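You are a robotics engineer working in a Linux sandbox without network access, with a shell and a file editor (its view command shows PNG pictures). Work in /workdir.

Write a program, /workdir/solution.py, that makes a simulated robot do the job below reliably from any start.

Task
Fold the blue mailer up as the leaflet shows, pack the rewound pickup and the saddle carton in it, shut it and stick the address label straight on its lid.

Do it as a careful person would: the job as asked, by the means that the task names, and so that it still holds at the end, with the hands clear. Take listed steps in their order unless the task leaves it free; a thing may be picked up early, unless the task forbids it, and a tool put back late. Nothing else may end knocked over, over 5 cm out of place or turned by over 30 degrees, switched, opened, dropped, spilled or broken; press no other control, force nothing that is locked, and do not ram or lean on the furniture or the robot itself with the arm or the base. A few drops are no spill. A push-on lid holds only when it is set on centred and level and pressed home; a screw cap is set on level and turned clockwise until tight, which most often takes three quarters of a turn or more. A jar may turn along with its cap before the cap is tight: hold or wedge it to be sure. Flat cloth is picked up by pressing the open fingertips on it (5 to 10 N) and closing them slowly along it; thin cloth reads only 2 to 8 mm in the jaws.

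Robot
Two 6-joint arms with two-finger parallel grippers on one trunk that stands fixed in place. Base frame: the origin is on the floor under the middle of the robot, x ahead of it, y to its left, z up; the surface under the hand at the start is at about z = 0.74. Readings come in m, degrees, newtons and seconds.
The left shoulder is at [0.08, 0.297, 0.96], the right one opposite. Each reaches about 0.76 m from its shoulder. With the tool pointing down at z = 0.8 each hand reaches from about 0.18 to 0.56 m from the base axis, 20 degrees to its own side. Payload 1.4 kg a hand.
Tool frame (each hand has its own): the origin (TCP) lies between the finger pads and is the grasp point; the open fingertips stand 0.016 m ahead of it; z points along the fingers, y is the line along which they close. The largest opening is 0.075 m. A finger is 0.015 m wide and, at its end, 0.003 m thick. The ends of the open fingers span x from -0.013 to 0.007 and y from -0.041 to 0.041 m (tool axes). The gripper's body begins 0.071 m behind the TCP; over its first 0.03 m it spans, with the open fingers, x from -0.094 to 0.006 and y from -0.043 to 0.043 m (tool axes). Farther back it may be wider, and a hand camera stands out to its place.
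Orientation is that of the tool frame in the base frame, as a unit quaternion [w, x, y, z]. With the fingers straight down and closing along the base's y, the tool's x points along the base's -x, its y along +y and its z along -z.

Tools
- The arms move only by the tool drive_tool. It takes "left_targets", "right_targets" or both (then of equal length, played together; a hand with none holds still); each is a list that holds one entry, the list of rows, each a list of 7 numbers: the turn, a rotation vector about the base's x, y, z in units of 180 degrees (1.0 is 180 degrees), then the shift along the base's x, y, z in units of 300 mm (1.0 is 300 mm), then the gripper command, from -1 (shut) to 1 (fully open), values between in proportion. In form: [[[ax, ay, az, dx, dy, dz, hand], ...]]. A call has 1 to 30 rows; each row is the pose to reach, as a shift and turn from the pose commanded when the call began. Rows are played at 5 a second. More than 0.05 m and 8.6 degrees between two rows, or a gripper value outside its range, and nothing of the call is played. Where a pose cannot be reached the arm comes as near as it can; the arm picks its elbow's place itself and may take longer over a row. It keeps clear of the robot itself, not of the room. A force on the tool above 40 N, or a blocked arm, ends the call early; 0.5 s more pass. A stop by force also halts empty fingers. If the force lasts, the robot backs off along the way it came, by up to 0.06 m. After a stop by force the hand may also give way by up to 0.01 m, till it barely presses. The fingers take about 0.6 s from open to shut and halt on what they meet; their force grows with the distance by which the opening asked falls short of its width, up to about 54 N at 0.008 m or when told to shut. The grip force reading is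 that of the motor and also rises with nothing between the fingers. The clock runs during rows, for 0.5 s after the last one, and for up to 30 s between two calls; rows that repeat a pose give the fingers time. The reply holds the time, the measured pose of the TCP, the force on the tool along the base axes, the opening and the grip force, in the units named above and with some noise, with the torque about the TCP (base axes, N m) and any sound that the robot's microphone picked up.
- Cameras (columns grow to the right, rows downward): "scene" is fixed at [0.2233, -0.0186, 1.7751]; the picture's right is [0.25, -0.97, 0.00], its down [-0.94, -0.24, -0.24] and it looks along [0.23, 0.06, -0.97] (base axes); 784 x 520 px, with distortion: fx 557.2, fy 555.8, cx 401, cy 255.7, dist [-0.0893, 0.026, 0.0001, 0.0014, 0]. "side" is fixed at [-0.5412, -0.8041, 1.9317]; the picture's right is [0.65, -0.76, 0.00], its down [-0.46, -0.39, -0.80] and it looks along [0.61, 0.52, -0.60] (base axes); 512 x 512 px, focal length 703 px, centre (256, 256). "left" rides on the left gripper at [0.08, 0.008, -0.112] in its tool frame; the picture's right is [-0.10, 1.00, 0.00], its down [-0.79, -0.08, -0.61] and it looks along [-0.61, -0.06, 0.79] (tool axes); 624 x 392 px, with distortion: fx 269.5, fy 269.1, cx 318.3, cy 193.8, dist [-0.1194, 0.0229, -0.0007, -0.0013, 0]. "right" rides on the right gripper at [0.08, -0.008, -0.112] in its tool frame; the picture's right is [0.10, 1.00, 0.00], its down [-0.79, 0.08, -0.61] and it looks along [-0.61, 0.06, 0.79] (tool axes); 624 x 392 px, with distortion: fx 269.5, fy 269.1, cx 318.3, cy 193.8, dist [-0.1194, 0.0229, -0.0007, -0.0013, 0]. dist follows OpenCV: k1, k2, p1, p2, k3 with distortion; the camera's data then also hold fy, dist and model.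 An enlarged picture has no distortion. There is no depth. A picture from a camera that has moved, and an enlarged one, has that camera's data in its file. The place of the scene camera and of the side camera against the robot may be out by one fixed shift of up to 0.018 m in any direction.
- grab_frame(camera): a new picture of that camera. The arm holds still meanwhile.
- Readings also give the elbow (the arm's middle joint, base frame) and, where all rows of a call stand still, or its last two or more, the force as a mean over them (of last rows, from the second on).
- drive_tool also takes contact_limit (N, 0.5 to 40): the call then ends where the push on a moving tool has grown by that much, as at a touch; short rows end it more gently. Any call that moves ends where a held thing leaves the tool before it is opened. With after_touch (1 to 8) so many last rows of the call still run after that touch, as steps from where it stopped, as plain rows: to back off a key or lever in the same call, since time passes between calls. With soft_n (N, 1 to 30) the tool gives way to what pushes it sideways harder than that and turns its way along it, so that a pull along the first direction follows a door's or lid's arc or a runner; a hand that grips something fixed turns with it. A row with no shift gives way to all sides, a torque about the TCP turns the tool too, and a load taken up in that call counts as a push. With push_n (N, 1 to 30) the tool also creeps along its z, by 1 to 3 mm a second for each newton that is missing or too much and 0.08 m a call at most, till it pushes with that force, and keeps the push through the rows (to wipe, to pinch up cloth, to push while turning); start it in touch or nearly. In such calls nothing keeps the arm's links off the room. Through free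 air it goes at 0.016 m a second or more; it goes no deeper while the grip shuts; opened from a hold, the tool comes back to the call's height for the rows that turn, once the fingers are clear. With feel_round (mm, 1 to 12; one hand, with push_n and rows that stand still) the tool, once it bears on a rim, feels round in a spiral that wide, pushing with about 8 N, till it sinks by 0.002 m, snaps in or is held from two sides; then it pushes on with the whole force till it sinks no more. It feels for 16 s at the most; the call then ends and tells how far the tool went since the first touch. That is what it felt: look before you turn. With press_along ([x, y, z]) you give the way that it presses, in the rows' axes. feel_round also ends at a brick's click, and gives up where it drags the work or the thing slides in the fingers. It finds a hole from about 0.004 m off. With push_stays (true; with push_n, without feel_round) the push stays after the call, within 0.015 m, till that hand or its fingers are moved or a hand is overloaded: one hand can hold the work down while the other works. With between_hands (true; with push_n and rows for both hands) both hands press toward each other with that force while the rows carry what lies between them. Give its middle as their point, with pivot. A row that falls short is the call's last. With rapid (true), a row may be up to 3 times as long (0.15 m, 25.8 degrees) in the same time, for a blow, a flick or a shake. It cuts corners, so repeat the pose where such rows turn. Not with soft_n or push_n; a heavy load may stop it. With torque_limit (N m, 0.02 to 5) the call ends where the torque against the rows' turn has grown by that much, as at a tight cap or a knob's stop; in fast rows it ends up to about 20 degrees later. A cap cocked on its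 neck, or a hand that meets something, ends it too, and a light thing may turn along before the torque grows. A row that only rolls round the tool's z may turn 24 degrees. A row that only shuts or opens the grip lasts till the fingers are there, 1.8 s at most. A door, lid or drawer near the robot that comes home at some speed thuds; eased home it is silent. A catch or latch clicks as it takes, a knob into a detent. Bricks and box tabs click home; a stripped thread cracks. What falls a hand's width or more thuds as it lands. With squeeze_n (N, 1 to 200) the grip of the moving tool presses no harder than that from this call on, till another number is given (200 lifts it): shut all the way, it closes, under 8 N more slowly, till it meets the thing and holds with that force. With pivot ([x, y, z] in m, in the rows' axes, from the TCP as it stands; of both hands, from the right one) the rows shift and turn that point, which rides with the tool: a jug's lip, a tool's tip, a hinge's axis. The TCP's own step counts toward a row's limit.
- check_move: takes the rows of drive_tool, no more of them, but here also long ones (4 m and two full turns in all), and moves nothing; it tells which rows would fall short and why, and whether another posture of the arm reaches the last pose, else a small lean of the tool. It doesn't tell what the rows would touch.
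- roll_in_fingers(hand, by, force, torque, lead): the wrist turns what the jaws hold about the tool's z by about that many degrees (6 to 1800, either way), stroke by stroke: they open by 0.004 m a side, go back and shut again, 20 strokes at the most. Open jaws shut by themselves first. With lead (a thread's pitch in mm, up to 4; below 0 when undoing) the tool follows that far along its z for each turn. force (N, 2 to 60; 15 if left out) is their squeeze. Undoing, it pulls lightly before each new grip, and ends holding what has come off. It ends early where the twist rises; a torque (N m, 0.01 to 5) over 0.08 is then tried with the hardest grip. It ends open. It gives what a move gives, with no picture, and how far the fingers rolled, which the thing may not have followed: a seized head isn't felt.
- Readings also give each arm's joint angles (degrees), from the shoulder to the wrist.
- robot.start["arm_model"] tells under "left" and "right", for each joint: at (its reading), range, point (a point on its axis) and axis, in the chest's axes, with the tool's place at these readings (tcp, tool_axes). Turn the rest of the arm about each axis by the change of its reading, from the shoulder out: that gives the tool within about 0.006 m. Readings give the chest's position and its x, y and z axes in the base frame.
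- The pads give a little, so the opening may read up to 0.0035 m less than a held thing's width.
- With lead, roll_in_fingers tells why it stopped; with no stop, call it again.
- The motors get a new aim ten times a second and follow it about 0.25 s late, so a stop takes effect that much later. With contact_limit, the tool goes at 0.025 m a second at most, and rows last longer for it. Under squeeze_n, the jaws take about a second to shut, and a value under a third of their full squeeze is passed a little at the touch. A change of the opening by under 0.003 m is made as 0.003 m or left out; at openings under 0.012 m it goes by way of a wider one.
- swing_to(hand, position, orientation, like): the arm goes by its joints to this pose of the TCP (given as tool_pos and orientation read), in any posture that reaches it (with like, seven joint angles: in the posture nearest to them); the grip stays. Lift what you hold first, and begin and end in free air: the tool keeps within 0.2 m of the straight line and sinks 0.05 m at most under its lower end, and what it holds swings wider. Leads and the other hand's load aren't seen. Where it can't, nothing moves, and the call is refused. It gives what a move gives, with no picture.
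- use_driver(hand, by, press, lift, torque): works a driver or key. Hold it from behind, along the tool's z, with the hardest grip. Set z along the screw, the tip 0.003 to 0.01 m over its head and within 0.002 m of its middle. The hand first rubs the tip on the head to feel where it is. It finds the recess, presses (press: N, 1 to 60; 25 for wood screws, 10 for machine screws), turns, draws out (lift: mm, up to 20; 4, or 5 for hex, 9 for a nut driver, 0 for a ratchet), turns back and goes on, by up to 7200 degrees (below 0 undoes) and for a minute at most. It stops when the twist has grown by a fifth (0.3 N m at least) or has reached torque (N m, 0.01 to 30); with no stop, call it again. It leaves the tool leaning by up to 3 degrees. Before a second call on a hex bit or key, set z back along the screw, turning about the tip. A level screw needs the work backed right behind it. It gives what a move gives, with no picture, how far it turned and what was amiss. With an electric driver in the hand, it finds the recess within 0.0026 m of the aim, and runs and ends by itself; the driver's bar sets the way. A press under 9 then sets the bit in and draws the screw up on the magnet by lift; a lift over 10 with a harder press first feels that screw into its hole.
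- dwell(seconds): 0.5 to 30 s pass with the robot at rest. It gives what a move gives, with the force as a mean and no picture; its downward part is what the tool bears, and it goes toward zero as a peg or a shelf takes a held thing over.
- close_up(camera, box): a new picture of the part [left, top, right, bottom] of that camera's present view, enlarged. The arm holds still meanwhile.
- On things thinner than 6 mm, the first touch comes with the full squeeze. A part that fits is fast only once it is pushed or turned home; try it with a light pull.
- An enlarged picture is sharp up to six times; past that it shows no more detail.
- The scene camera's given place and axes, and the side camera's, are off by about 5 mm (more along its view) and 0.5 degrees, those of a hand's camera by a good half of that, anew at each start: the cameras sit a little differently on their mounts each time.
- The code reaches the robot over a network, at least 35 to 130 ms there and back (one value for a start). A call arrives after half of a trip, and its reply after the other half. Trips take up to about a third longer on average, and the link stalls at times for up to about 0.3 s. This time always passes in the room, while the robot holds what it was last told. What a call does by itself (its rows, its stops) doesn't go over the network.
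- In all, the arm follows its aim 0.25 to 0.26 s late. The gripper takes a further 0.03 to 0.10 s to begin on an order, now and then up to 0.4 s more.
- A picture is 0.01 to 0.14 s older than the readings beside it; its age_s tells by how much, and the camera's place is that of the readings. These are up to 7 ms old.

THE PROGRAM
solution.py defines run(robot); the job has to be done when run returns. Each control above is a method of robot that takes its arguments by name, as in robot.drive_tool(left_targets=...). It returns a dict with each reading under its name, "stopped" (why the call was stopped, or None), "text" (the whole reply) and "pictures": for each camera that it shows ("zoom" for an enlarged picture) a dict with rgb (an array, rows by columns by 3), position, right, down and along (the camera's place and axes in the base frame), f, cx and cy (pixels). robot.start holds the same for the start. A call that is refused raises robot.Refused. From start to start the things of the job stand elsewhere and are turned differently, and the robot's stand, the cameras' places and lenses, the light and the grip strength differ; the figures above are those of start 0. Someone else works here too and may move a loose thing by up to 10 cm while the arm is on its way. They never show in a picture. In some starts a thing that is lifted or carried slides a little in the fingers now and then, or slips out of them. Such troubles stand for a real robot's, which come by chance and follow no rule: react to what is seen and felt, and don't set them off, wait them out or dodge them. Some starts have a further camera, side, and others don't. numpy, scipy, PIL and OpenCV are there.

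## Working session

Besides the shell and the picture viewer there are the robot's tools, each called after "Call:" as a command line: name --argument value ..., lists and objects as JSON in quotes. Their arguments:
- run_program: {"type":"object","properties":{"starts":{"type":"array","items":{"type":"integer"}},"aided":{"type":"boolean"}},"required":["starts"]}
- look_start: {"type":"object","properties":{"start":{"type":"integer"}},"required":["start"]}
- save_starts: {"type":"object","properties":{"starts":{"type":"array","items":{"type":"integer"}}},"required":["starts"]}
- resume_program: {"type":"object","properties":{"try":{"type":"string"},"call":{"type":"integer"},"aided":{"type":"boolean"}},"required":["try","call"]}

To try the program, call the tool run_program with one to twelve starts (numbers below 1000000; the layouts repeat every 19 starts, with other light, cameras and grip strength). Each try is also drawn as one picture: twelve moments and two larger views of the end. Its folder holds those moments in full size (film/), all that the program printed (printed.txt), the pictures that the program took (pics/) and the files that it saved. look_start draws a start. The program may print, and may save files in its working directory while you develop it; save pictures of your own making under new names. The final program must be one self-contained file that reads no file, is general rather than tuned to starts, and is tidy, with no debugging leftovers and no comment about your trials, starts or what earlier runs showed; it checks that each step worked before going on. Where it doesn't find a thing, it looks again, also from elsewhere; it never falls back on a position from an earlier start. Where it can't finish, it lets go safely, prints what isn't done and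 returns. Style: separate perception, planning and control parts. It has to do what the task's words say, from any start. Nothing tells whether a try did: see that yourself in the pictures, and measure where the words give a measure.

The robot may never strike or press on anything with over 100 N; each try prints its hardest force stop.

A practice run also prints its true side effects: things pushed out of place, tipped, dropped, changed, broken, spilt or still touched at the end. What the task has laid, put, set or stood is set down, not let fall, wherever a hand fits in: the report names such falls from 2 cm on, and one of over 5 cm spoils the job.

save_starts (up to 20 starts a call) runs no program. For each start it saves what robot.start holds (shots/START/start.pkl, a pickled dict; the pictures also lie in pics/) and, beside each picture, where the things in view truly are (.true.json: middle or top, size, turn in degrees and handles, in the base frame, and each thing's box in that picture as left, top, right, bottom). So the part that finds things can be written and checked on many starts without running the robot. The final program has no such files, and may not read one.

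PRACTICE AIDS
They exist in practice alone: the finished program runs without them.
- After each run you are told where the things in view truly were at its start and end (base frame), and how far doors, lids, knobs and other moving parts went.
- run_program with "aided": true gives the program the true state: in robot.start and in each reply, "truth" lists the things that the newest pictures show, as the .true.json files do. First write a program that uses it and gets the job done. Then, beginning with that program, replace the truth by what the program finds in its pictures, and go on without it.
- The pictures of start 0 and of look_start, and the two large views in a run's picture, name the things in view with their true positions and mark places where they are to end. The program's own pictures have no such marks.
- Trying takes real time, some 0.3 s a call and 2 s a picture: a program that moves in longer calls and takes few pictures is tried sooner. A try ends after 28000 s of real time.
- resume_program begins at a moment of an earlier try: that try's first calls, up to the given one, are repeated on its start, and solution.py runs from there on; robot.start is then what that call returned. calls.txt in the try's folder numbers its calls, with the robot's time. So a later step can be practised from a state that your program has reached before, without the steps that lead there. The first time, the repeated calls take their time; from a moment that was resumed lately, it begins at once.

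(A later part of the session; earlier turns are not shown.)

```bash
cd /workdir && cat src/30_arm.py src/50_planning.py
```

```text
# ======================================================================================
# Model of the arms
# ======================================================================================

FINGER_TIP = 16.0
FULL_OPENING = 75.0
SHOULDER_OUT, UPPER_ARM, FOREARM, WRIST, HAND_LENGTH, HAND_OFFSET = 20.0, 264.0, 252.24, 74.0, 166.3, 44.0
FOREARM_BEND = np.radians(13.76)
REAL_JOINTS = [0, 1, 3, 4, 5, 6]
JOINT_STIFFNESS = np.array([78e3, 78e3, 78e3, 11e3, 11e3, 11e3])
DOWN = np.diag([-1.0, 1.0, -1.0])
TIP_IN_TOOL = pose((0, 0, FINGER_TIP))
PLATFORM = Block(pose((0, 0, 868)), (330, 900, 50))


def spin(axis, angles):
    """Rotation matrices about the x, y or z axis (0, 1 or 2) for an array of angles in radians."""
    i, j = (axis + 1) % 3, (axis + 2) % 3
    matrix = np.zeros(np.shape(angles) + (3, 3))
    matrix[..., axis, axis] = 1
    matrix[..., i, i] = matrix[..., j, j] = np.cos(angles)
    matrix[..., j, i], matrix[..., i, j] = np.sin(angles), -np.sin(angles)
    return matrix


def finger_balls():
    """Spheres (x, y, z, radius) that fill both shut fingers, in the frame between the fingertips."""
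    balls = []
    for back, thick, heel in ((1.5, 3, -5.5), (6, 3.6, -9), (12, 4.2, -14), (19, 5, -20), (27, 6.5, -27),
                              (36, 11, -33), (47, 15, -42), (60, 20, -56), (74, 22, -82)):
        for x in np.linspace(heel, 7 - thick / 2, max(2, int((7 - heel) / max(thick, 7)) + 1)):
            balls += [(x, s * (0.045 * back + thick / 2), -back, thick / 2) for s in (-1, 1)]
    return balls


FINGER_BALLS = finger_balls()
HAND_BALLS = np.array(FINGER_BALLS
                      + [(x, y, -104, 15) for x in np.linspace(-81, -7, 4) for y in np.linspace(-30, 30, 4)]
                      + [(-44, 0, -z, 32) for z in (135, 160, 181)] + [(-84, 0, -130, 14)]
                      + [(x, 0, -139, 8) for x in (0, 20, 40, 60)] + [(87, 0, -138, 22)])
SPREAD = np.sign(HAND_BALLS[:, 1]) * (np.arange(len(HAND_BALLS)) < len(FINGER_BALLS)) / 2
LINKS = ((40, 5), (38, 7), (34, 3), (39, 2), (30, 2))
BALL_RADII = np.concatenate([HAND_BALLS[:, 3]] + [np.full(count, radius) for radius, count in LINKS]).astype(np.float32)
BALL_BACK = np.r_[-HAND_BALLS[:, 2], np.full(len(BALL_RADII) - len(HAND_BALLS), 200)].astype(np.float32)


class Arm:
    """Kinematics of one arm. Poses are those of the point between the fingertips."""

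    def __init__(self, name, model, chest):
        self.name = name
        self.mirror = -SIDE[name]
        points = 1000 * (np.array(model["point"]) + chest)
        self.root = np.array([points[0, 0], points[0, 1], points[1, 2]])
        self.limits = np.radians(np.array(model["range"])[REAL_JOINTS])
        self.zero_error = np.zeros(6)

    def skeleton(self, q):
        """Shoulder, elbow, wrist and hand joints, the wrist's axes and the fingertips' pose."""
        heading = spin(2, -self.mirror * q[..., 0])
        upper = q[..., 1]
        fore = upper + q[..., 2] - FOREARM_BEND
        pitch = upper + q[..., 2] + q[..., 3]
        shoulder = self.root + SHOULDER_OUT * heading[..., 0]
        elbow = shoulder + UPPER_ARM * (heading @ spin(1, upper))[..., 2]
        wrist = elbow + FOREARM * (heading @ spin(1, fore))[..., 2]
        wrist_axes = heading @ spin(1, pitch - np.pi)
        hand = wrist - WRIST * wrist_axes[..., 2]
        axes = wrist_axes @ spin(0, self.mirror * (q[..., 4] - np.pi / 2)) @ spin(2, self.mirror * q[..., 5]) @ DOWN
        tip = pose(hand + axes @ (HAND_OFFSET, 0, HAND_LENGTH + FINGER_TIP), axes)
        return shoulder, elbow, wrist, hand, wrist_axes, tip

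    def forward(self, q):
        return self.skeleton(q)[-1]

    def solve(self, tip):
        """Joint angles for poses of the fingertips, and how many degrees they stay within the limits."""
        axes = tip[..., :3, :3]
        hand = tip[..., :3, 3] - axes @ (HAND_OFFSET, 0, HAND_LENGTH + FINGER_TIP) - self.root
        heading = np.arctan2(hand[..., 1], hand[..., 0])
        local = spin(2, -heading) @ axes @ DOWN
        tilt = np.arctan2(local[..., 0, 2], local[..., 2, 2])
        yaw = np.arcsin(np.clip(-local[..., 1, 2], -1, 1))
        roll = np.arctan2(local[..., 1, 0], local[..., 1, 1])
        out = np.hypot(hand[..., 0], hand[..., 1]) - SHOULDER_OUT + WRIST * np.sin(tilt)
        up = hand[..., 2] + WRIST * np.cos(tilt)
        stretch = (out ** 2 + up ** 2 - UPPER_ARM ** 2 - FOREARM ** 2) / (2 * UPPER_ARM * FOREARM)
        bend = np.arccos(np.clip(stretch, -1, 1))
        upper = np.arctan2(out, up) - np.arctan2(FOREARM * np.sin(bend), UPPER_ARM + FOREARM * np.cos(bend))
        elbow = bend + FOREARM_BEND
        q = np.stack([-self.mirror * heading, upper, elbow, tilt + np.pi - upper - elbow,
                      self.mirror * yaw + np.pi / 2, self.mirror * roll], -1)
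        slack = np.degrees(np.minimum(q - self.limits[:, 0], self.limits[:, 1] - q).min(-1))
        slack = np.minimum(slack, np.degrees(np.minimum(bend, np.pi / 2 - np.abs(yaw))) - 12)
        return q, np.where(stretch < 1, slack, -90)

    def sag(self, q):
        """How far each joint gives under the arm's weight beyond what its motor reads."""
        shoulder, elbow, wrist, hand, axes, tip = self.skeleton(q)
        gripper = tip[..., :3, 3] + tip[..., :3, :3] @ (-42, 0, -116)
        loads = [((shoulder + elbow) / 2, 1.4), ((elbow + wrist) / 2, 1.0), ((wrist + hand) / 2, 0.45),
                 (hand, 0.4), (gripper, 0.7)]

        def moment(joint, axis, carried):
            return sum((np.cross(at - joint, -0.00981 * mass * Z) * axis).sum(-1) for at, mass in carried)

        give = np.zeros(q.shape)
        give[..., 1] = 0.07 * moment(shoulder, axes[..., 1], loads)
        give[..., 3] = 0.6 * moment(wrist, axes[..., 1], loads[2:])
        give[..., 4] = 0.35 * moment(hand, self.mirror * axes[..., 0], loads[4:])
        return np.radians(give)

    def true_joints(self, motor):
        return motor + self.zero_error + self.sag(motor)

    def motor_joints(self, q):
        return q - self.zero_error - self.sag(q)

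    def lead(self, q, force):
        """How far the motors must aim beyond these angles for the fingertips to press with a force."""
        moves = self.forward(q + 1e-4 * np.eye(6))[:, :3, 3] - self.forward(q)[:3, 3]
        return moves @ force / 1e-4 / JOINT_STIFFNESS

    def balls(self, q, opening):
        """Centres of the spheres (BALL_RADII) that fill the fingers, the hand and the arm."""
        shoulder, elbow, wrist, hand, axes, tip = self.skeleton(q)
        local = HAND_BALLS[:, :3] + np.multiply.outer(opening, SPREAD)[..., None] * Y
        centres = [tip[..., None, :3, 3] + local @ np.swapaxes(tip[..., :3, :3], -1, -2)]
        ahead = axes[..., 0]
        hump = elbow + 58 * np.cross(unit(wrist - elbow), axes[..., 1])
        ends = ((shoulder, elbow), (hump, wrist), (wrist, hand), (hand + 40 * ahead, hand + 68 * ahead),
                (wrist + 30 * ahead, wrist + 60 * ahead))
        for (a, b), (_, count) in zip(ends, LINKS):
            share = np.linspace(0, 1, count)[:, None]
            centres.append(a[..., None, :] * (1 - share) + b[..., None, :] * share)
        return np.concatenate(centres, -2).astype(np.float32)
# ======================================================================================
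# Planning: clearances, the hand's attitude along a stroke, routes through free air
# ======================================================================================

CLEAR = np.minimum(2 + 0.08 * BALL_BACK, 11)
CLEAR_IN_TOUCH = np.where(BALL_BACK < 10, -99, np.minimum(0.07 * BALL_BACK - 2, 6))
CLEAR_OF_ROBOT = 14.0
AMPLE = 25.0


class Stop:
    """A station of a stroke: the poses that may serve, and what the hand does and meets there."""

    def __init__(self, poses, mailer, opening=0.0, force=(0, 0, 0), touch=(), ignore=(), cost=0.0, speed=50.0):
        self.poses = np.reshape(poses, (-1, 4, 4))
        self.cost = cost + np.zeros(len(self.poses))
        self.mailer, self.touch, self.ignore = mailer, touch, ignore
        self.opening, self.force, self.speed = opening, np.array(force, float), speed
        self.pose = self.poses[0]

    def at(self, frame):
        """The same stop with the mailer lying elsewhere."""
        shift, moved = frame @ inverse(self.mailer.frame), copy.copy(self)
        moved.poses, moved.pose, moved.force = shift @ self.poses, shift @ self.pose, shift[:3, :3] @ self.force
        moved.mailer = self.mailer.moved(frame)
        return moved


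class Room:
    """What the arms have to keep clear of, besides the mailer and each other."""

    def __init__(self, blocks=(), near_edge=0.0, left_edge=np.inf):
        self.blocks, self.near_edge, self.left_edge = dict(blocks), near_edge, left_edge

    def without(self, names):
        return Room({name: block for name, block in self.blocks.items() if name not in names}, self.near_edge, self.left_edge)

    def slack(self, balls, mailer, touch=(), ignore=(), others=None):
        """For each posture, how much more room its spheres have than they need (AMPLE at most)."""
        points = balls.reshape(-1, 3)
        radii, clear, in_touch = (np.tile(a, len(balls)) for a in (BALL_RADII, CLEAR, CLEAR_IN_TOUCH))
        lowest = points[:, 2] - radii - clear
        slack = np.minimum(points[:, 2] - radii - TABLE - (in_touch if "table" in touch else clear), AMPLE)

        def limit(top, distances, needed):
            low = np.flatnonzero(lowest < top + AMPLE)
            slack[low] = np.minimum(slack[low], distances(points[low], radii[low]) - radii[low] - needed[low])

        limit(PLATFORM.top, lambda at, _: PLATFORM.distances(at), np.maximum(clear, CLEAR_OF_ROBOT))
        for name, block in self.blocks.items():
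            if name not in ignore:
                limit(block.top, lambda at, _: block.distances(at), in_touch if name in touch else clear)
        for touched, needed in ((True, in_touch), (False, clear)):
            names = [name for name in PANELS if (name in touch) == touched and name not in ignore]
            limit(mailer.top(), lambda at, r: mailer.distances(at, names, r + AMPLE + 11), needed)
        slack = slack.reshape(len(balls), -1).min(1)
        if others is not None:
            free = np.flatnonzero(slack > -4)
            slack[free] = np.minimum(slack[free], gaps(balls[free], others) - CLEAR_OF_ROBOT)
        return slack


def gaps(balls, others):
    """The least distance between each posture's spheres and those of the other arm's postures."""
    coarse = (BALL_BACK > 30) | (np.arange(len(BALL_BACK)) % 6 == 0)
    mine, radii = balls[:, coarse] - others[0, 0], BALL_RADII[coarse]
    least = np.full(len(balls), np.inf)
    for other in others[:, coarse] - others[0, 0]:
        low, high = (other - radii[:, None]).min(0), (other + radii[:, None]).max(0)
        near = (np.maximum(low - mine, mine - high).max(-1) < radii + CLEAR_OF_ROBOT + AMPLE)
        points = mine[near]
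        squares = (points ** 2).sum(1) + (other ** 2).sum(1)[:, None] - 2 * other @ points.T
        distances = np.full(near.shape, np.inf, np.float32)
        distances[near] = (np.sqrt(np.maximum(squares, 0)) - radii[:, None]).min(0, initial=np.inf)
        least = np.minimum(least, (distances - radii).min(1))
    return least


def rate(arm, room, stop, chosen, others):
    """The cost of some of a stop's poses: its own, and more near joint limits and obstacles."""
    q, joint_slack = arm.solve(stop.poses[chosen])
    cost = stop.cost[chosen] + np.where(joint_slack < 4, np.inf, np.maximum(16 - joint_slack, 0) ** 2 / 60)
    open_ = np.flatnonzero(np.isfinite(cost))
    if len(open_):
        slack = room.slack(arm.balls(q[open_], stop.opening), stop.mailer, stop.touch, stop.ignore, others)
        cost[open_] += np.where(slack < -3, np.inf, np.maximum(10 - slack, 0) ** 2 / 60 + np.maximum(-slack, 0) * 2)
    return cost


def plan_stroke(arm, room, stops, others=None):
    """Choose a pose at each stop so that the hand keeps clear and turns little; gives the cost."""
    trail, total, before = [], None, None
    for stop in stops:
        axes = stop.poses[:, :3, :3].reshape(-1, 9).astype(np.float32)
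        if before is None:
            best, came = np.zeros(len(axes)), np.zeros(len(axes), int)
        else:
            squares = np.maximum(3 - axes @ before.T, 0) * 3283
            through = np.where(squares < 33 ** 2, squares / 500 + np.sqrt(squares) / 40, np.inf) + total
            best, came = through.min(1), through.argmin(1)
        chosen = np.flatnonzero(np.isfinite(best + stop.cost))
        cost = best[chosen] + rate(arm, room, stop, chosen, others)
        keep = np.argsort(cost)[:min(np.isfinite(cost).sum(), 700)]
        if not len(keep):
            return np.inf
        chosen, total = chosen[keep], cost[keep].astype(np.float32)
        trail.append((chosen, came[chosen]))
        before = axes[chosen]
    place = 0
    for stop, (chosen, came) in zip(stops[::-1], trail[::-1]):
        stop.pose, place = stop.poses[chosen[place]], came[place]
    return float(total[0]) / len(stops)


def plan_route(arm, room, mailer, start, goal, others):
    """A way through free air between two (pose, opening) pairs, as stops; slow where it is narrow."""
    def state(tip, opening):
        return np.r_[arm.solve(tip)[0], opening]

    def slack(states):
        return room.slack(arm.balls(states[:, :6], states[:, 6]), mailer, others=others)

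    def places(states):
        return arm.forward(states[:, :6])[:, :3, 3]

    def leg(a, b):
        states = a + (b - a) * np.linspace(0, 1, int(np.linalg.norm((b - a) * weights) / 7) + 2)[:, None]
        from_ends = np.linalg.norm(places(states)[:, None] - places(ends), axis=-1)
        needed = np.minimum((np.minimum(end_slack, 6) - 1.5 + 0.15 * from_ends).min(1), 6)
        room_left = slack(states)
        return (states, room_left) if (room_left >= needed).all() else None

    weights = np.array([380, 380, 330, 240, 190, 110, 0.6])
    ends = np.array([state(*start), state(*goal)])
    end_slack = slack(ends)
    random = np.random.default_rng(0)
    nodes = list(ends)
    for (tip, opening), away in itertools.product((start, goal), (20, 50, 100, 170)):
        for way in (-tip[:3, 2], Z, unit(Z - tip[:3, 2]), unit(Z + arm.mirror * Y), unit(Z - X)):
            nodes.append(state(pose(tip[:3, 3] + away * way, tip[:3, :3]), opening))
    spots = random.uniform((250, 60, 880), (480, 400, 1060), (60, 3)) * (1, arm.mirror, 1)
    nodes += [state(natural_pose(arm, spot, *random.normal(0, (20, 20, 50))), goal[1]) for spot in spots]
    nodes = np.array(nodes)
    usable = (arm.solve(arm.forward(nodes[:, :6]))[1] > 3) & (slack(nodes) > 1)
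    nodes = nodes[usable | (np.arange(len(nodes)) < 2)]
    lengths = np.linalg.norm((nodes[:, None] - nodes) * weights, axis=-1) + 25
    legs = {}
    for _ in range(400):
        before = dijkstra(lengths, indices=1, return_predecessors=True)[1]
        if before[0] < 0:
            break
        way = [0]
        for _ in nodes:
            way += [before[way[-1]]] * int(way[-1] != 1)
        for pair in zip(way, way[1:]):
            if pair not in legs:
                legs[pair] = leg(*nodes[list(pair)])
            if legs[pair] is None:
                lengths[pair] = lengths[pair[::-1]] = 0
                break
        else:
            stops = []
            for states, room_left in (legs[pair] for pair in zip(way, way[1:])):
                speeds = np.clip(50 + 9 * np.array([room_left[max(i - 5, 0):i + 6].min() for i in range(len(states))]), 45, 260)
                speeds[-2:] = np.minimum(speeds[-2:], 60)
                stops += [Stop(tip, mailer, opening, speed=speed)
                          for tip, opening, speed in zip(arm.forward(states[:, :6]), states[:, 6], speeds)][1:]
            return stops
    raise Trouble(f"no free way for the {arm.name} arm")


def natural_pose(arm, position, pitch=0.0, sideways=0.0, roll=0.0):
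    """Fingers down in the arm's own plane, then pitched outward, swung sideways and rolled."""
    heading = np.degrees(np.arctan2(*(np.asarray(position)[:2] - arm.root[:2])[::-1]))
    return pose(position, turn(Z, heading) @ turn(Y, -pitch) @ turn(X, sideways) @ turn(Z, roll) @ DOWN)
```

```bash
cd /workdir && cat src/55_strokes.py src/57_places.py
```

```text
# ======================================================================================
# Planning: the strokes that fold the card
# ======================================================================================

def all_attitudes():
    """The hand's axes for every lean up to 72 degrees and every roll."""
    leans = [np.eye(3)] + [turn((cos(way), sin(way), 0), 12 * ring) for ring in range(1, 7)
                           for way in np.arange(0, 360, 360 / (8, 12, 18, 24, 36, 36)[ring - 1])]
    return np.array([lean @ turn(Z, roll) @ DOWN for lean in leans for roll in np.arange(0, 360, 22.5)])


ATTITUDES = all_attitudes()
LEANS = np.degrees(np.arccos(-ATTITUDES[:, 2, 2]))
LIFT_OPENING = 44.0
OUTER, INNER = -1, 1
ROCK = 10.0
TIP_BALLS = HAND_BALLS[HAND_BALLS[:, 2] > -50]


def tip_poses(mailer, point, *normals):
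    """Poses of the shut fingers whose tip rests, at a point, on planes with these normals."""
    axes = mailer.frame[:3, :3] @ ATTITUDES
    return pose(point + sum((np.abs(normal @ axes) @ (6.5, 3, 0))[:, None] * normal for normal in normals), axes)


def grip_axes(panel, slope, slant, sign):
    """Axes, in the flat blank's frame, of a hand that meets a panel's free edge.

    The fingers close across a plane that rises from the crease at the slope, and slant within that plane."""
    back = turn(Z, slant) @ PANELS[panel].outward
    return turn(PANELS[panel].axis, slope) @ np.c_[np.cross(back, sign * Z), sign * Z, -back]


def grip_pose(mailer, panel, tip, slant, sign):
    """The fingers on both faces of a panel, their tips at a point of the flat blank."""
    return mailer.panel_frames()[panel] @ pose((*tip, CARD / 2), grip_axes(panel, 0, slant, sign))


def push_stop(mailer, panel, point, force=0.0, gap=0.0, face=OUTER, finger=0, opening=0.0, touch=(), **more):
    """One finger (1 or -1), or both shut (0), on a face of a panel, the tip over a point of the flat blank.

    Where the finger leans past the panel's edge, its flank bears on that edge instead."""
    frame, outline, axes = mailer.panel_frames()[panel], PANELS[panel], mailer.frame[:3, :3] @ ATTITUDES
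    centres, radii = np.split(TIP_BALLS[finger * TIP_BALLS[:, 1] >= 0], [3], 1)
    balls = centres @ np.swapaxes(frame[:3, :3].T @ axes, 1, 2)
    beside = np.maximum(((balls[..., :2] + point) @ outline.normals.T - outline.limits).max(-1), 0)
    reach = np.sqrt(np.maximum(radii.T ** 2 - beside ** 2, 0))
    depth = np.where((reach > 0) | (radii.T < 1.6), reach - face * balls[..., 2], -np.inf).max(1)
    heights = CARD / 2 + face * (CARD / 2 + gap + depth)
    places = apply(frame, np.c_[np.tile(point, (len(depth), 1)), heights]) - finger * opening / 2 * axes[:, :, 1]
    stop = Stop(pose(places, axes), mailer, opening, -face * force * frame[:3, 2], (panel, *touch), **more)
    stop.cost += LEANS ** 2 / 4000 + np.maximum(depth - 6, 0) ** 2 / 60
    return stop


def bent(mailer, shares, slope):
    """The mailer with a chain of creases bent further, each by its share, until the last panel has a slope."""
    more = max(slope - sum(mailer.angles[name] for name in shares), 0)
    return mailer.folded({name: mailer.angles[name] + share * more for name, share in shares.items()})


def pad_stop(mailer, panel, shares, point, lean, slant, sign, below=0.0, beyond=0.0, press=0.0, lift=0.0,
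             opening=LIFT_OPENING, speed=30):
    """The end of the outer finger's pad at a point of a panel's underside, or below it or farther in."""
    frame = mailer.panel_frames()[panel]
    along = -frame[:3, :3] @ PANELS[panel].outward
    axes = mailer.frame[:3, :3] @ grip_axes(panel, 90 - lean, slant, sign)
    at = apply(frame, (*point, 0)) + beyond * along - below * Z
    at[2] = max(at[2], TABLE + 3 * sin(lean) + 6 * abs(sin(slant)))
    return Stop(pose(at + sign * axes[:, 1] * opening / 2, axes), mailer, opening, press * along + lift * frame[:3, 2],
                ("table", *shares), speed=speed)


def pry_stroke(mailer, panel, edge, shares, slope, slant, sign):
    """Press a finger's pad against a cut edge that lies on the table and draw it up by friction."""
    def stop(state, **more):
        return pad_stop(state, panel, shares, edge, 7, slant, sign, **more)

    stops = [stop(mailer, below=-22, beyond=-6, speed=50), stop(mailer, below=9, beyond=-6, lift=-3.5),
             stop(mailer, below=9, beyond=5, press=7, lift=-3.5), stop(mailer, below=9, beyond=5, press=7, lift=-3)]
    stops += [stop(bent(mailer, shares, part * slope), beyond=5, press=7, lift=1.5 + part, speed=10 + 15 * part) for part in (0.1, 0.3, 0.5, 0.75, 1)]
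    raised = stops[-1].mailer
    stops.append(stop(raised, beyond=-10, speed=60))
    stops[-1].mailer = mailer.sprung_back({name: raised.angles[name] for name in shares})
    return [stops]


def scoop_stroke(mailer, panel, edge, tip, shares, slope, slant, sign):
    """Bring a finger under the edge of a panel that stands a little off the table, slide in and grip it."""
    def stop(state, lean, slanted, point=edge, **more):
        return pad_stop(state, panel, shares, point, lean, slanted * slant, sign, **more)

    stops = [stop(mailer, 12, 0.3, below=-20, beyond=-9, speed=50), stop(mailer, 12, 0.3, below=9, beyond=-9, lift=-1.5),
             stop(mailer, 12, 0.3, below=9, beyond=2, press=4.5, lift=-1.5)]
    for part in (0.4, 0.55, 0.7, 0.85, 1):
        stops.append(stop(bent(mailer, shares, part * slope), 12 + (78 - slope) * (part - 0.25) / 0.75, part,
                          below=4, beyond=4 * part + 2, press=5 - 3 * part, lift=1))
    state = stops[-1].mailer
    stops.append(stop(state, 90 - slope, 1, tip, opening=16))
    stops[-1].ignore = (panel,)
    return stops + [Stop(grip_pose(state, panel, tip, slant, sign), state, 0, touch=("table", *shares), ignore=(panel,), speed=25)]


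def hold_down(mailer, wall, angle, opening):
    """The force with which a hand that turns a wall has to keep the base on the table."""
    return -Z * (0 if opening else 0.7 + mailer.torque(wall, angle) / 80)


def ear_grip(mailer, wall, side, tip, slant, sign):
    """Makes the stops of a hand that holds a wall's ear; the ear may be bent to any angle that leaves it room."""
    s, w, ear = SIDE[side], 1 if wall == "back" else -1, f"{side} {wall} ear"

    def stop(angle, opening=0.0, back=0.0, bends=np.arange(0, 61, 7.5), speed=45):
        bends = np.array([bend for bend in bends if 43.5 * sin(bend - 4) * -cos(angle) < 3.5 * sin(angle)] or [0])
        poses = [grip_pose(mailer.folded({wall: angle, ear: bend}), ear, (s * tip[0], w * tip[1]), s * w * slant, sign)
                 @ pose(-back * Z) for bend in bends]
        return Stop(poses, mailer.folded({wall: angle}), opening, hold_down(mailer, wall, angle, opening),
                    ("table", wall, f"{side} wing"), (ear,), bends ** 2 / 2500, speed)
    return stop


def turn_and_leave(stop, mailer, wall, ear, first, top):
    """Turn a gripped wall to an angle; then back to where it will rest, and let go."""
    rested = mailer.sprung_back({wall: top}, held=True)
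    rest, bend = rested.angles[wall], mailer.angles[ear]
    there = [stop(angle) for angle in np.linspace(first, top, 2 + int((top - first) / 13))[1:]]
    back = [stop(angle, speed=60) for angle in np.linspace(top, rest, 5)[1:]]
    for part, share in zip(back, (0.75, 0.5, 0.25, 0)):
        part.force = share * there[-1].force - (1 - share) * 0.7 * Z
    leave = [stop(rest, 26, away, np.maximum(bend + np.array([-15, -7, 0, 7]), 0), 60) for away in (0, 22, 45)]
    leave[-1].mailer = rested
    return there, back, leave


def raise_stroke(mailer, wall, side, top, tip, slope, slant, sign):
    """Scoop up an ear and turn its wall up by it: the stops to take hold, to turn, and to leave."""
    s, w, ear = SIDE[side], 1 if wall == "back" else -1, f"{side} {wall} ear"
    take = scoop_stroke(mailer, ear, (s * 127.5, w * 76), (s * tip[0], w * tip[1]), {ear: 1}, slope, s * w * slant, sign)
    mailer = mailer.sprung_back({ear: slope})
    return take, *turn_and_leave(ear_grip(mailer, wall, side, tip, slant, sign), mailer, wall, ear, mailer.angles[wall], top)


def regrip_stroke(mailer, wall, side, top, tip, ahead, slant, sign):
    """Grip the ear of a half-raised wall, the hand some degrees ahead of the wall, and turn the wall on."""
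    ear, stop = f"{side} {wall} ear", ear_grip(mailer, wall, side, tip, slant, sign)
    first, bends = mailer.angles[wall] + ahead, np.maximum(mailer.angles[ear] + np.array([-15, -7, 0, 7]), 0)
    take = [stop(first, opening, away, bends) for opening, away in ((40, 45), (40, 22), (40, 0), (0, 0))]
    for part in take[:-1]:
        part.mailer = mailer
        part.poses[:, :3, 3] += stop(mailer.angles[wall], bends=bends[:1]).pose[:3, 3] - take[-1].pose[:3, 3]
    return take, *turn_and_leave(stop, mailer, wall, ear, first, top)


def edge_hold_stroke(mailer, panel, crease, angle, tip, depth, slant, sign):
    """Grip a raised panel, which brings a crease to an angle, just to have a hold on the mailer."""
    def stop(opening, away, state):
        axes = grip_pose(held, panel, tip, slant, sign)[:3, :3]
        return Stop(pose(grip_pose(state, panel, tip, slant, sign)[:3, 3], axes) @ pose(-away * Z), state, opening,
                    -Z * (0 if opening else 0.7), ("table", *(name for name in PANELS if PANELS[name].parent == panel)), (panel,))

    held = mailer.folded({crease: angle})
    opened = [stop(44, part * depth, mailer) for part in (0, 0.5, 1)]
    return opened[::-1] + [stop(0, 0, held)], [], [], opened


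def rocked(mailer, tilt):
    """The mailer tipped back over the back wall's crease, so that its front is off the table."""
    about = pose((0, HALF_DEPTH, 0))
    return mailer.moved(mailer.frame @ about @ pose(axes=turn(X, -tilt)) @ inverse(about))


def rock_stroke(mailer, along):
    """Press on the half-raised lid, which tips the mailer back: to there, and back."""
    def press(tilt, gap=0.0):
        return push_stop(rocked(mailer, tilt), "lid", (along, 150), gap=gap, face=INNER, speed=40)
    return [press(0, 14), press(0), press(ROCK + 2.5)], [press(0), press(0, 16)]


def front_stroke(mailer, along, sign):
    """Put a finger under the front wall of the tipped mailer; push the wall right over; and leave."""
    def lift(state, **more):
        return pad_stop(state, "front", {"front": 1}, (along, -109.6), 14, 0, sign, **more)

    def push(angle, load=1.0, gap=0.0):
        return push_stop(mailer.folded({"front": angle}), "front", (along, -96), load * mailer.torque("front", angle) / 45, gap,
                         finger=-sign, opening=LIFT_OPENING, touch=EARS["front"], speed=45)

    now = mailer.angles["front"]
    tipped, below = (rocked(mailer, ROCK), 22) if now < 14 else (mailer, 10)
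    take = [lift(tipped, below=-18, beyond=-12, speed=50), lift(tipped, below=below, beyond=-12), lift(tipped, below=below, beyond=below / 4 + 2)]
    there = [lift(mailer.folded({"front": angle}), below=12, beyond=4, press=5 - angle / 20, lift=0.5 + angle / 40, speed=40)
             for angle in (24, 36, 48, 60) if angle > now + 4]
    there += [push(angle) for angle in (76, 92, 108, 124, 137, 145) if angle > now]
    rest = mailer.sprung_back({"front": FULL_FOLD}, held=True).angles["front"]
    back = [push(130, 0.6), push(112, 0.3), push(95, 0), push(rest, 0, 8)]
    return take, there, back + [Stop(pose(30 * Z) @ back[-1].poses, back[-1].mailer, back[-1].opening)]


def pry_ways(hand, panel, edge, shares, slope):
    return [Way(hand, abs(slant) / 10, pry_stroke, panel, edge, shares, slope, slant, sign) for slant in (0, 20, -20) for sign in (1, -1)]


def raise_ways(mailer):
    return [Way(hand, (100 - top) / 10, raise_stroke, "back", hand, top, (109, 88), 45, slant, SIDE[hand], kind="back")
            for hand in HANDS for top in (100, 88) for slant in (31, 34)]


def front_ways(mailer):
    return [Way(hand, 0, front_stroke, SIDE[hand] * 30, sign) for hand in HANDS for sign in (1, -1)]


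def overfold_ways(mailer):
    return [Way(hand, ahead / 25 + mailer.angles[f"{hand} back ear"] / 20, regrip_stroke, "back", hand, 143, (111, 85), ahead, slant, -SIDE[hand])
            for hand in HANDS for ahead in (12, 22, 32) for slant in (55, 59)]


def ear_hold_stroke(mailer, wall, side, slant, sign):
    """Scoop up the ear of a flat wall just to have a hold on the mailer."""
    take = raise_stroke(mailer, wall, side, 0, (105, 80), 45, slant, sign)[0]
    held = take[-1]
    leave = [Stop(held.pose @ pose(-away * Z), held.mailer, 18, touch=held.touch, ignore=held.ignore) for away in (0, 20, 45)]
    leave[-1].mailer = mailer.sprung_back({f"{side} {wall} ear": 45})
    return take, [], [], leave


def holding_ways(mailer):
    """Ways to take hold of the mailer in order to slide it."""
    ways = []
    for hand, (wall, angle) in itertools.product(HANDS, ((wall, mailer.angles[wall]) for wall in EARS)):
        s = SIDE[hand]
        if angle < 12:
            ways += [Way(hand, 3 + abs(slant) / 30, ear_hold_stroke, wall, hand, slant, s, kind=wall) for slant in (0, 20, -15)]
        elif wall == "front" and angle > 55:
            ways += [Way(hand, 0.3, edge_hold_stroke, wall, wall, 86, (s * 30, -93), 42, s * slant, sign) for slant in (0, 25) for sign in (1, -1)]
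        elif wall == "back":
            ways += [Way(hand, 1, edge_hold_stroke, "lid", wall, max(angle, 72), (s * 60, 172), 85, -s * slant, s) for slant in (50, 62)]
    return ways


def carry(stop, goal):
    """Stops that slide the mailer to another place while the hand holds it as at this stop."""
    start = stop.mailer.frame
    count = int(np.ceil(np.linalg.norm((goal - start)[:2, 3]) / 50 + np.linalg.norm(turn_between(start, goal)) / 14 - 0.01))
    return [stop.at(blend(start, goal, (i + 1) / count)) for i in range(count)]


def lying_flat(mailer):
    return [name for name in PANELS if mailer.panel_frames()[name][2, 2] > 0.995]


def pin_stops(mailer, spots, force, opening=0.0):
    """Stops above and on the card for a hand that holds it down; spots are (x, y, cost)."""
    level = np.abs(ATTITUDES[:, 2, 1]) < 0.02 if opening else LEANS < 50
    cost = np.concatenate([LEANS[level] ** 2 / 1200 + extra for _, _, extra in spots])
    poses = np.concatenate([tip_poses(mailer, mailer.point(x, y, CARD), Z)[level] for x, y, _ in spots])
    return Stop(poses, mailer, opening, -force * Z, ("table", *lying_flat(mailer)), cost=cost, speed=30)


def plan_pin(arm, room, stop, states, others):
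    """Choose a pinning pose that is clear of the other arm and of the mailer in all its states."""
    order = np.argsort(stop.cost)
    best = np.inf
    for first in range(0, len(order), 400):
        chosen = order[first:first + 400]
        if stop.cost[chosen[0]] > best:
            break
        cost = rate(arm, room, stop, chosen, others)
        for state in states:
            chosen, cost = chosen[np.isfinite(cost)], cost[np.isfinite(cost)]
            later = Stop(stop.poses, state, stop.opening, touch=stop.touch, cost=stop.cost)
            cost = np.maximum(cost, rate(arm, room, later, chosen, None))
        if cost.min(initial=np.inf) < best:
            best, stop.pose = cost.min(), stop.poses[chosen[cost.argmin()]]
    return best


# ======================================================================================
# Planning: which way to do a step, and where the mailer has to lie for it
# ======================================================================================

class Way:
    """One way to do a step: the hand, what speaks against it, and how its strokes follow from the mailer."""

    def __init__(self, hand, cost, maker, *details, kind=None):
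        self.hand, self.cost, self.maker, self.details, self.kind = hand, cost, maker, details, kind

    def strokes(self, mailer):
        return self.maker(mailer, *self.details)


def best_way(arms, room, mailer, ways, others=None):
    """The cheapest way that works: (cost, way, its strokes with their poses chosen)."""
    best = (np.inf, None, None)
    for way in sorted(ways, key=lambda way: way.cost):
        if way.cost < best[0]:
            strokes = way.strokes(mailer)
            cost = way.cost + plan_stroke(arms[way.hand], room, sum(strokes, []), others)
            best = (cost, way, strokes) if cost < best[0] else best
    return best


HAND_OUTLINE = np.array([(x, y, -104) for x in (-81, -7) for y in (-30, 30)] + [(87, 0, -138), (-44, 0, -140), (-44, 0, -181)])
CARD_MARKS = [(name, point) for name, point, _, _ in outline_marks(14)]


def card_points(mailer):
    """Points along the edges of all panels, in the mailer's own frame."""
    frames = mailer.moved(np.eye(4)).panel_frames()
    return np.array([apply(frames[name], point) for name, point in CARD_MARKS])


def clear_places(room, mailer):
    """Poses on the table to which the mailer can slide without touching anything, its own first."""
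    places = np.array([flat_pose(x, y, yaw, TABLE) for x in range(260, 441, 20) for y in range(-180, 181, 20)
                       for yaw in range(-130, -49, 10)])
    needed = np.array([(x, y, 0, 1) for x in (-135, 135) for y in (-100, 100)]).T
    corners = places @ needed
    places = places[(corners[:, 0].min(1) > room.near_edge - 25) & (corners[:, 1].max(1) < room.left_edge - 10)]
    points = card_points(mailer)
    blocks = [*room.blocks.values(), PLATFORM]

    def gap(frames):
        moved = (points @ np.swapaxes(frames[:, :3, :3], 1, 2) + frames[:, None, :3, 3]).reshape(-1, 3).astype(np.float32)
        return np.array([block.distances(moved).reshape(len(frames), -1).min(1) for block in blocks]).T

    now = gap(mailer.frame[None])
    for share in (1, 0.75, 0.5, 0.25):
        if len(places):
            least = 14 if share == 1 else np.minimum(now, 10) - 1
            places = places[(gap(np.array([blend(mailer.frame, place, share) for place in places])) > least).all(1)]
    return np.concatenate([mailer.frame[None], places])


def joint_costs(arm, stops, places):
    """For each place of the mailer, a first guess at a stroke's cost from the joints' limits and the platform."""
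    costs, shifts = np.zeros(len(places)), places @ inverse(stops[0].mailer.frame)
    for stop in stops[:1] + stops[:0:-3]:
        left = np.flatnonzero(np.isfinite(costs))
        poses = shifts[left, None] @ stop.poses[np.argsort(stop.cost)[:60]]
        outline = (poses[..., None, :3, 3] + HAND_OUTLINE @ np.swapaxes(poses[..., :3, :3], -1, -2)).reshape(-1, 3)
        clear = PLATFORM.distances(outline).reshape(*poses.shape[:2], len(HAND_OUTLINE)).min(-1) > 26
        slack = np.where(clear, arm.solve(poses)[1], 0).max(1)
        costs[left] = np.maximum(costs[left], np.where(slack < 5, np.inf, np.maximum(20 - slack, 0) ** 2 / 100))
    return costs


def find_place(arms, room, mailer, needs):
    """Where to slide the mailer so that each need is met by one of its (way, stops): (cost, pose, ways)."""
    places = clear_places(room, mailer)
    apart = np.linalg.norm(places[:, None, :2, 3] - places[:, :2, 3], axis=-1) + 150 * np.linalg.norm(places[:, None, :2, 0] - places[:, :2, 0], axis=-1)
    travel = apart[0] / 200 + 0.5 * (apart[0] > 0)
    guesses = [np.array([way.cost + joint_costs(arms[way.hand], stops, places) for way, stops in need]) for need in needs]
    best, found = (np.inf, None, None), 0
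    for _ in range(150):
        totals = travel + sum(guess.min(0) for guess in guesses)
        k = totals.argmin()
        if totals[k] >= best[0] or found > 5:
            break
        cost, ways = travel[k], []
        for need, guess in zip(needs, guesses):
            i = guess[:, k].argmin()
            way, stops = need[i]
            ways.append(way)
            cost += way.cost + plan_stroke(arms[way.hand], room, [stop.at(places[k]) for stop in stops])
            if not np.isfinite(cost):
                guess[i] += 0.1 + 0.5 * (apart[k] < 45)
                guess[:, apart[k] < 45] += 0.05
                guess[i, k] = np.inf
                break
        else:
            best, found, travel[k] = min(best, (cost, places[k], ways), key=lambda x: x[0]), found + 1, np.inf
    return best


def carried(way, goal):
    """A way of gripping the card, with the mailer slid to another place once it is held and its lid is off the table."""
    def strokes(mailer):
        take, there, *rest = way.strokes(mailer)
        early = [stop for stop in there if stop.mailer.angles["back"] < 42 and way.kind == "back"]
        later = carry((take + early)[-1], goal) + [stop.at(goal) for stop in there[len(early):]]
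        return take, early + later, *([stop.at(goal) for stop in part] for part in rest)
    return Way(way.hand, way.cost, strokes, kind=way.kind)


def place_for(arms, room, mailer, steps):
    """Where the mailer lies best for the first of some steps, and for as many of the next as may be."""
    needs, state = [], mailer
    for step in steps:
        needs.append([(way, sum(way.strokes(state), [])) for way in step(state)])
        state = needs[-1][0][1][-1].mailer
    found = [find_place(arms, room, mailer, needs[:count]) for count in range(1, len(needs) + 1)]
    return min(enumerate(found), key=lambda entry: entry[1][0] - 4.5 * entry[0])[1][1]
```

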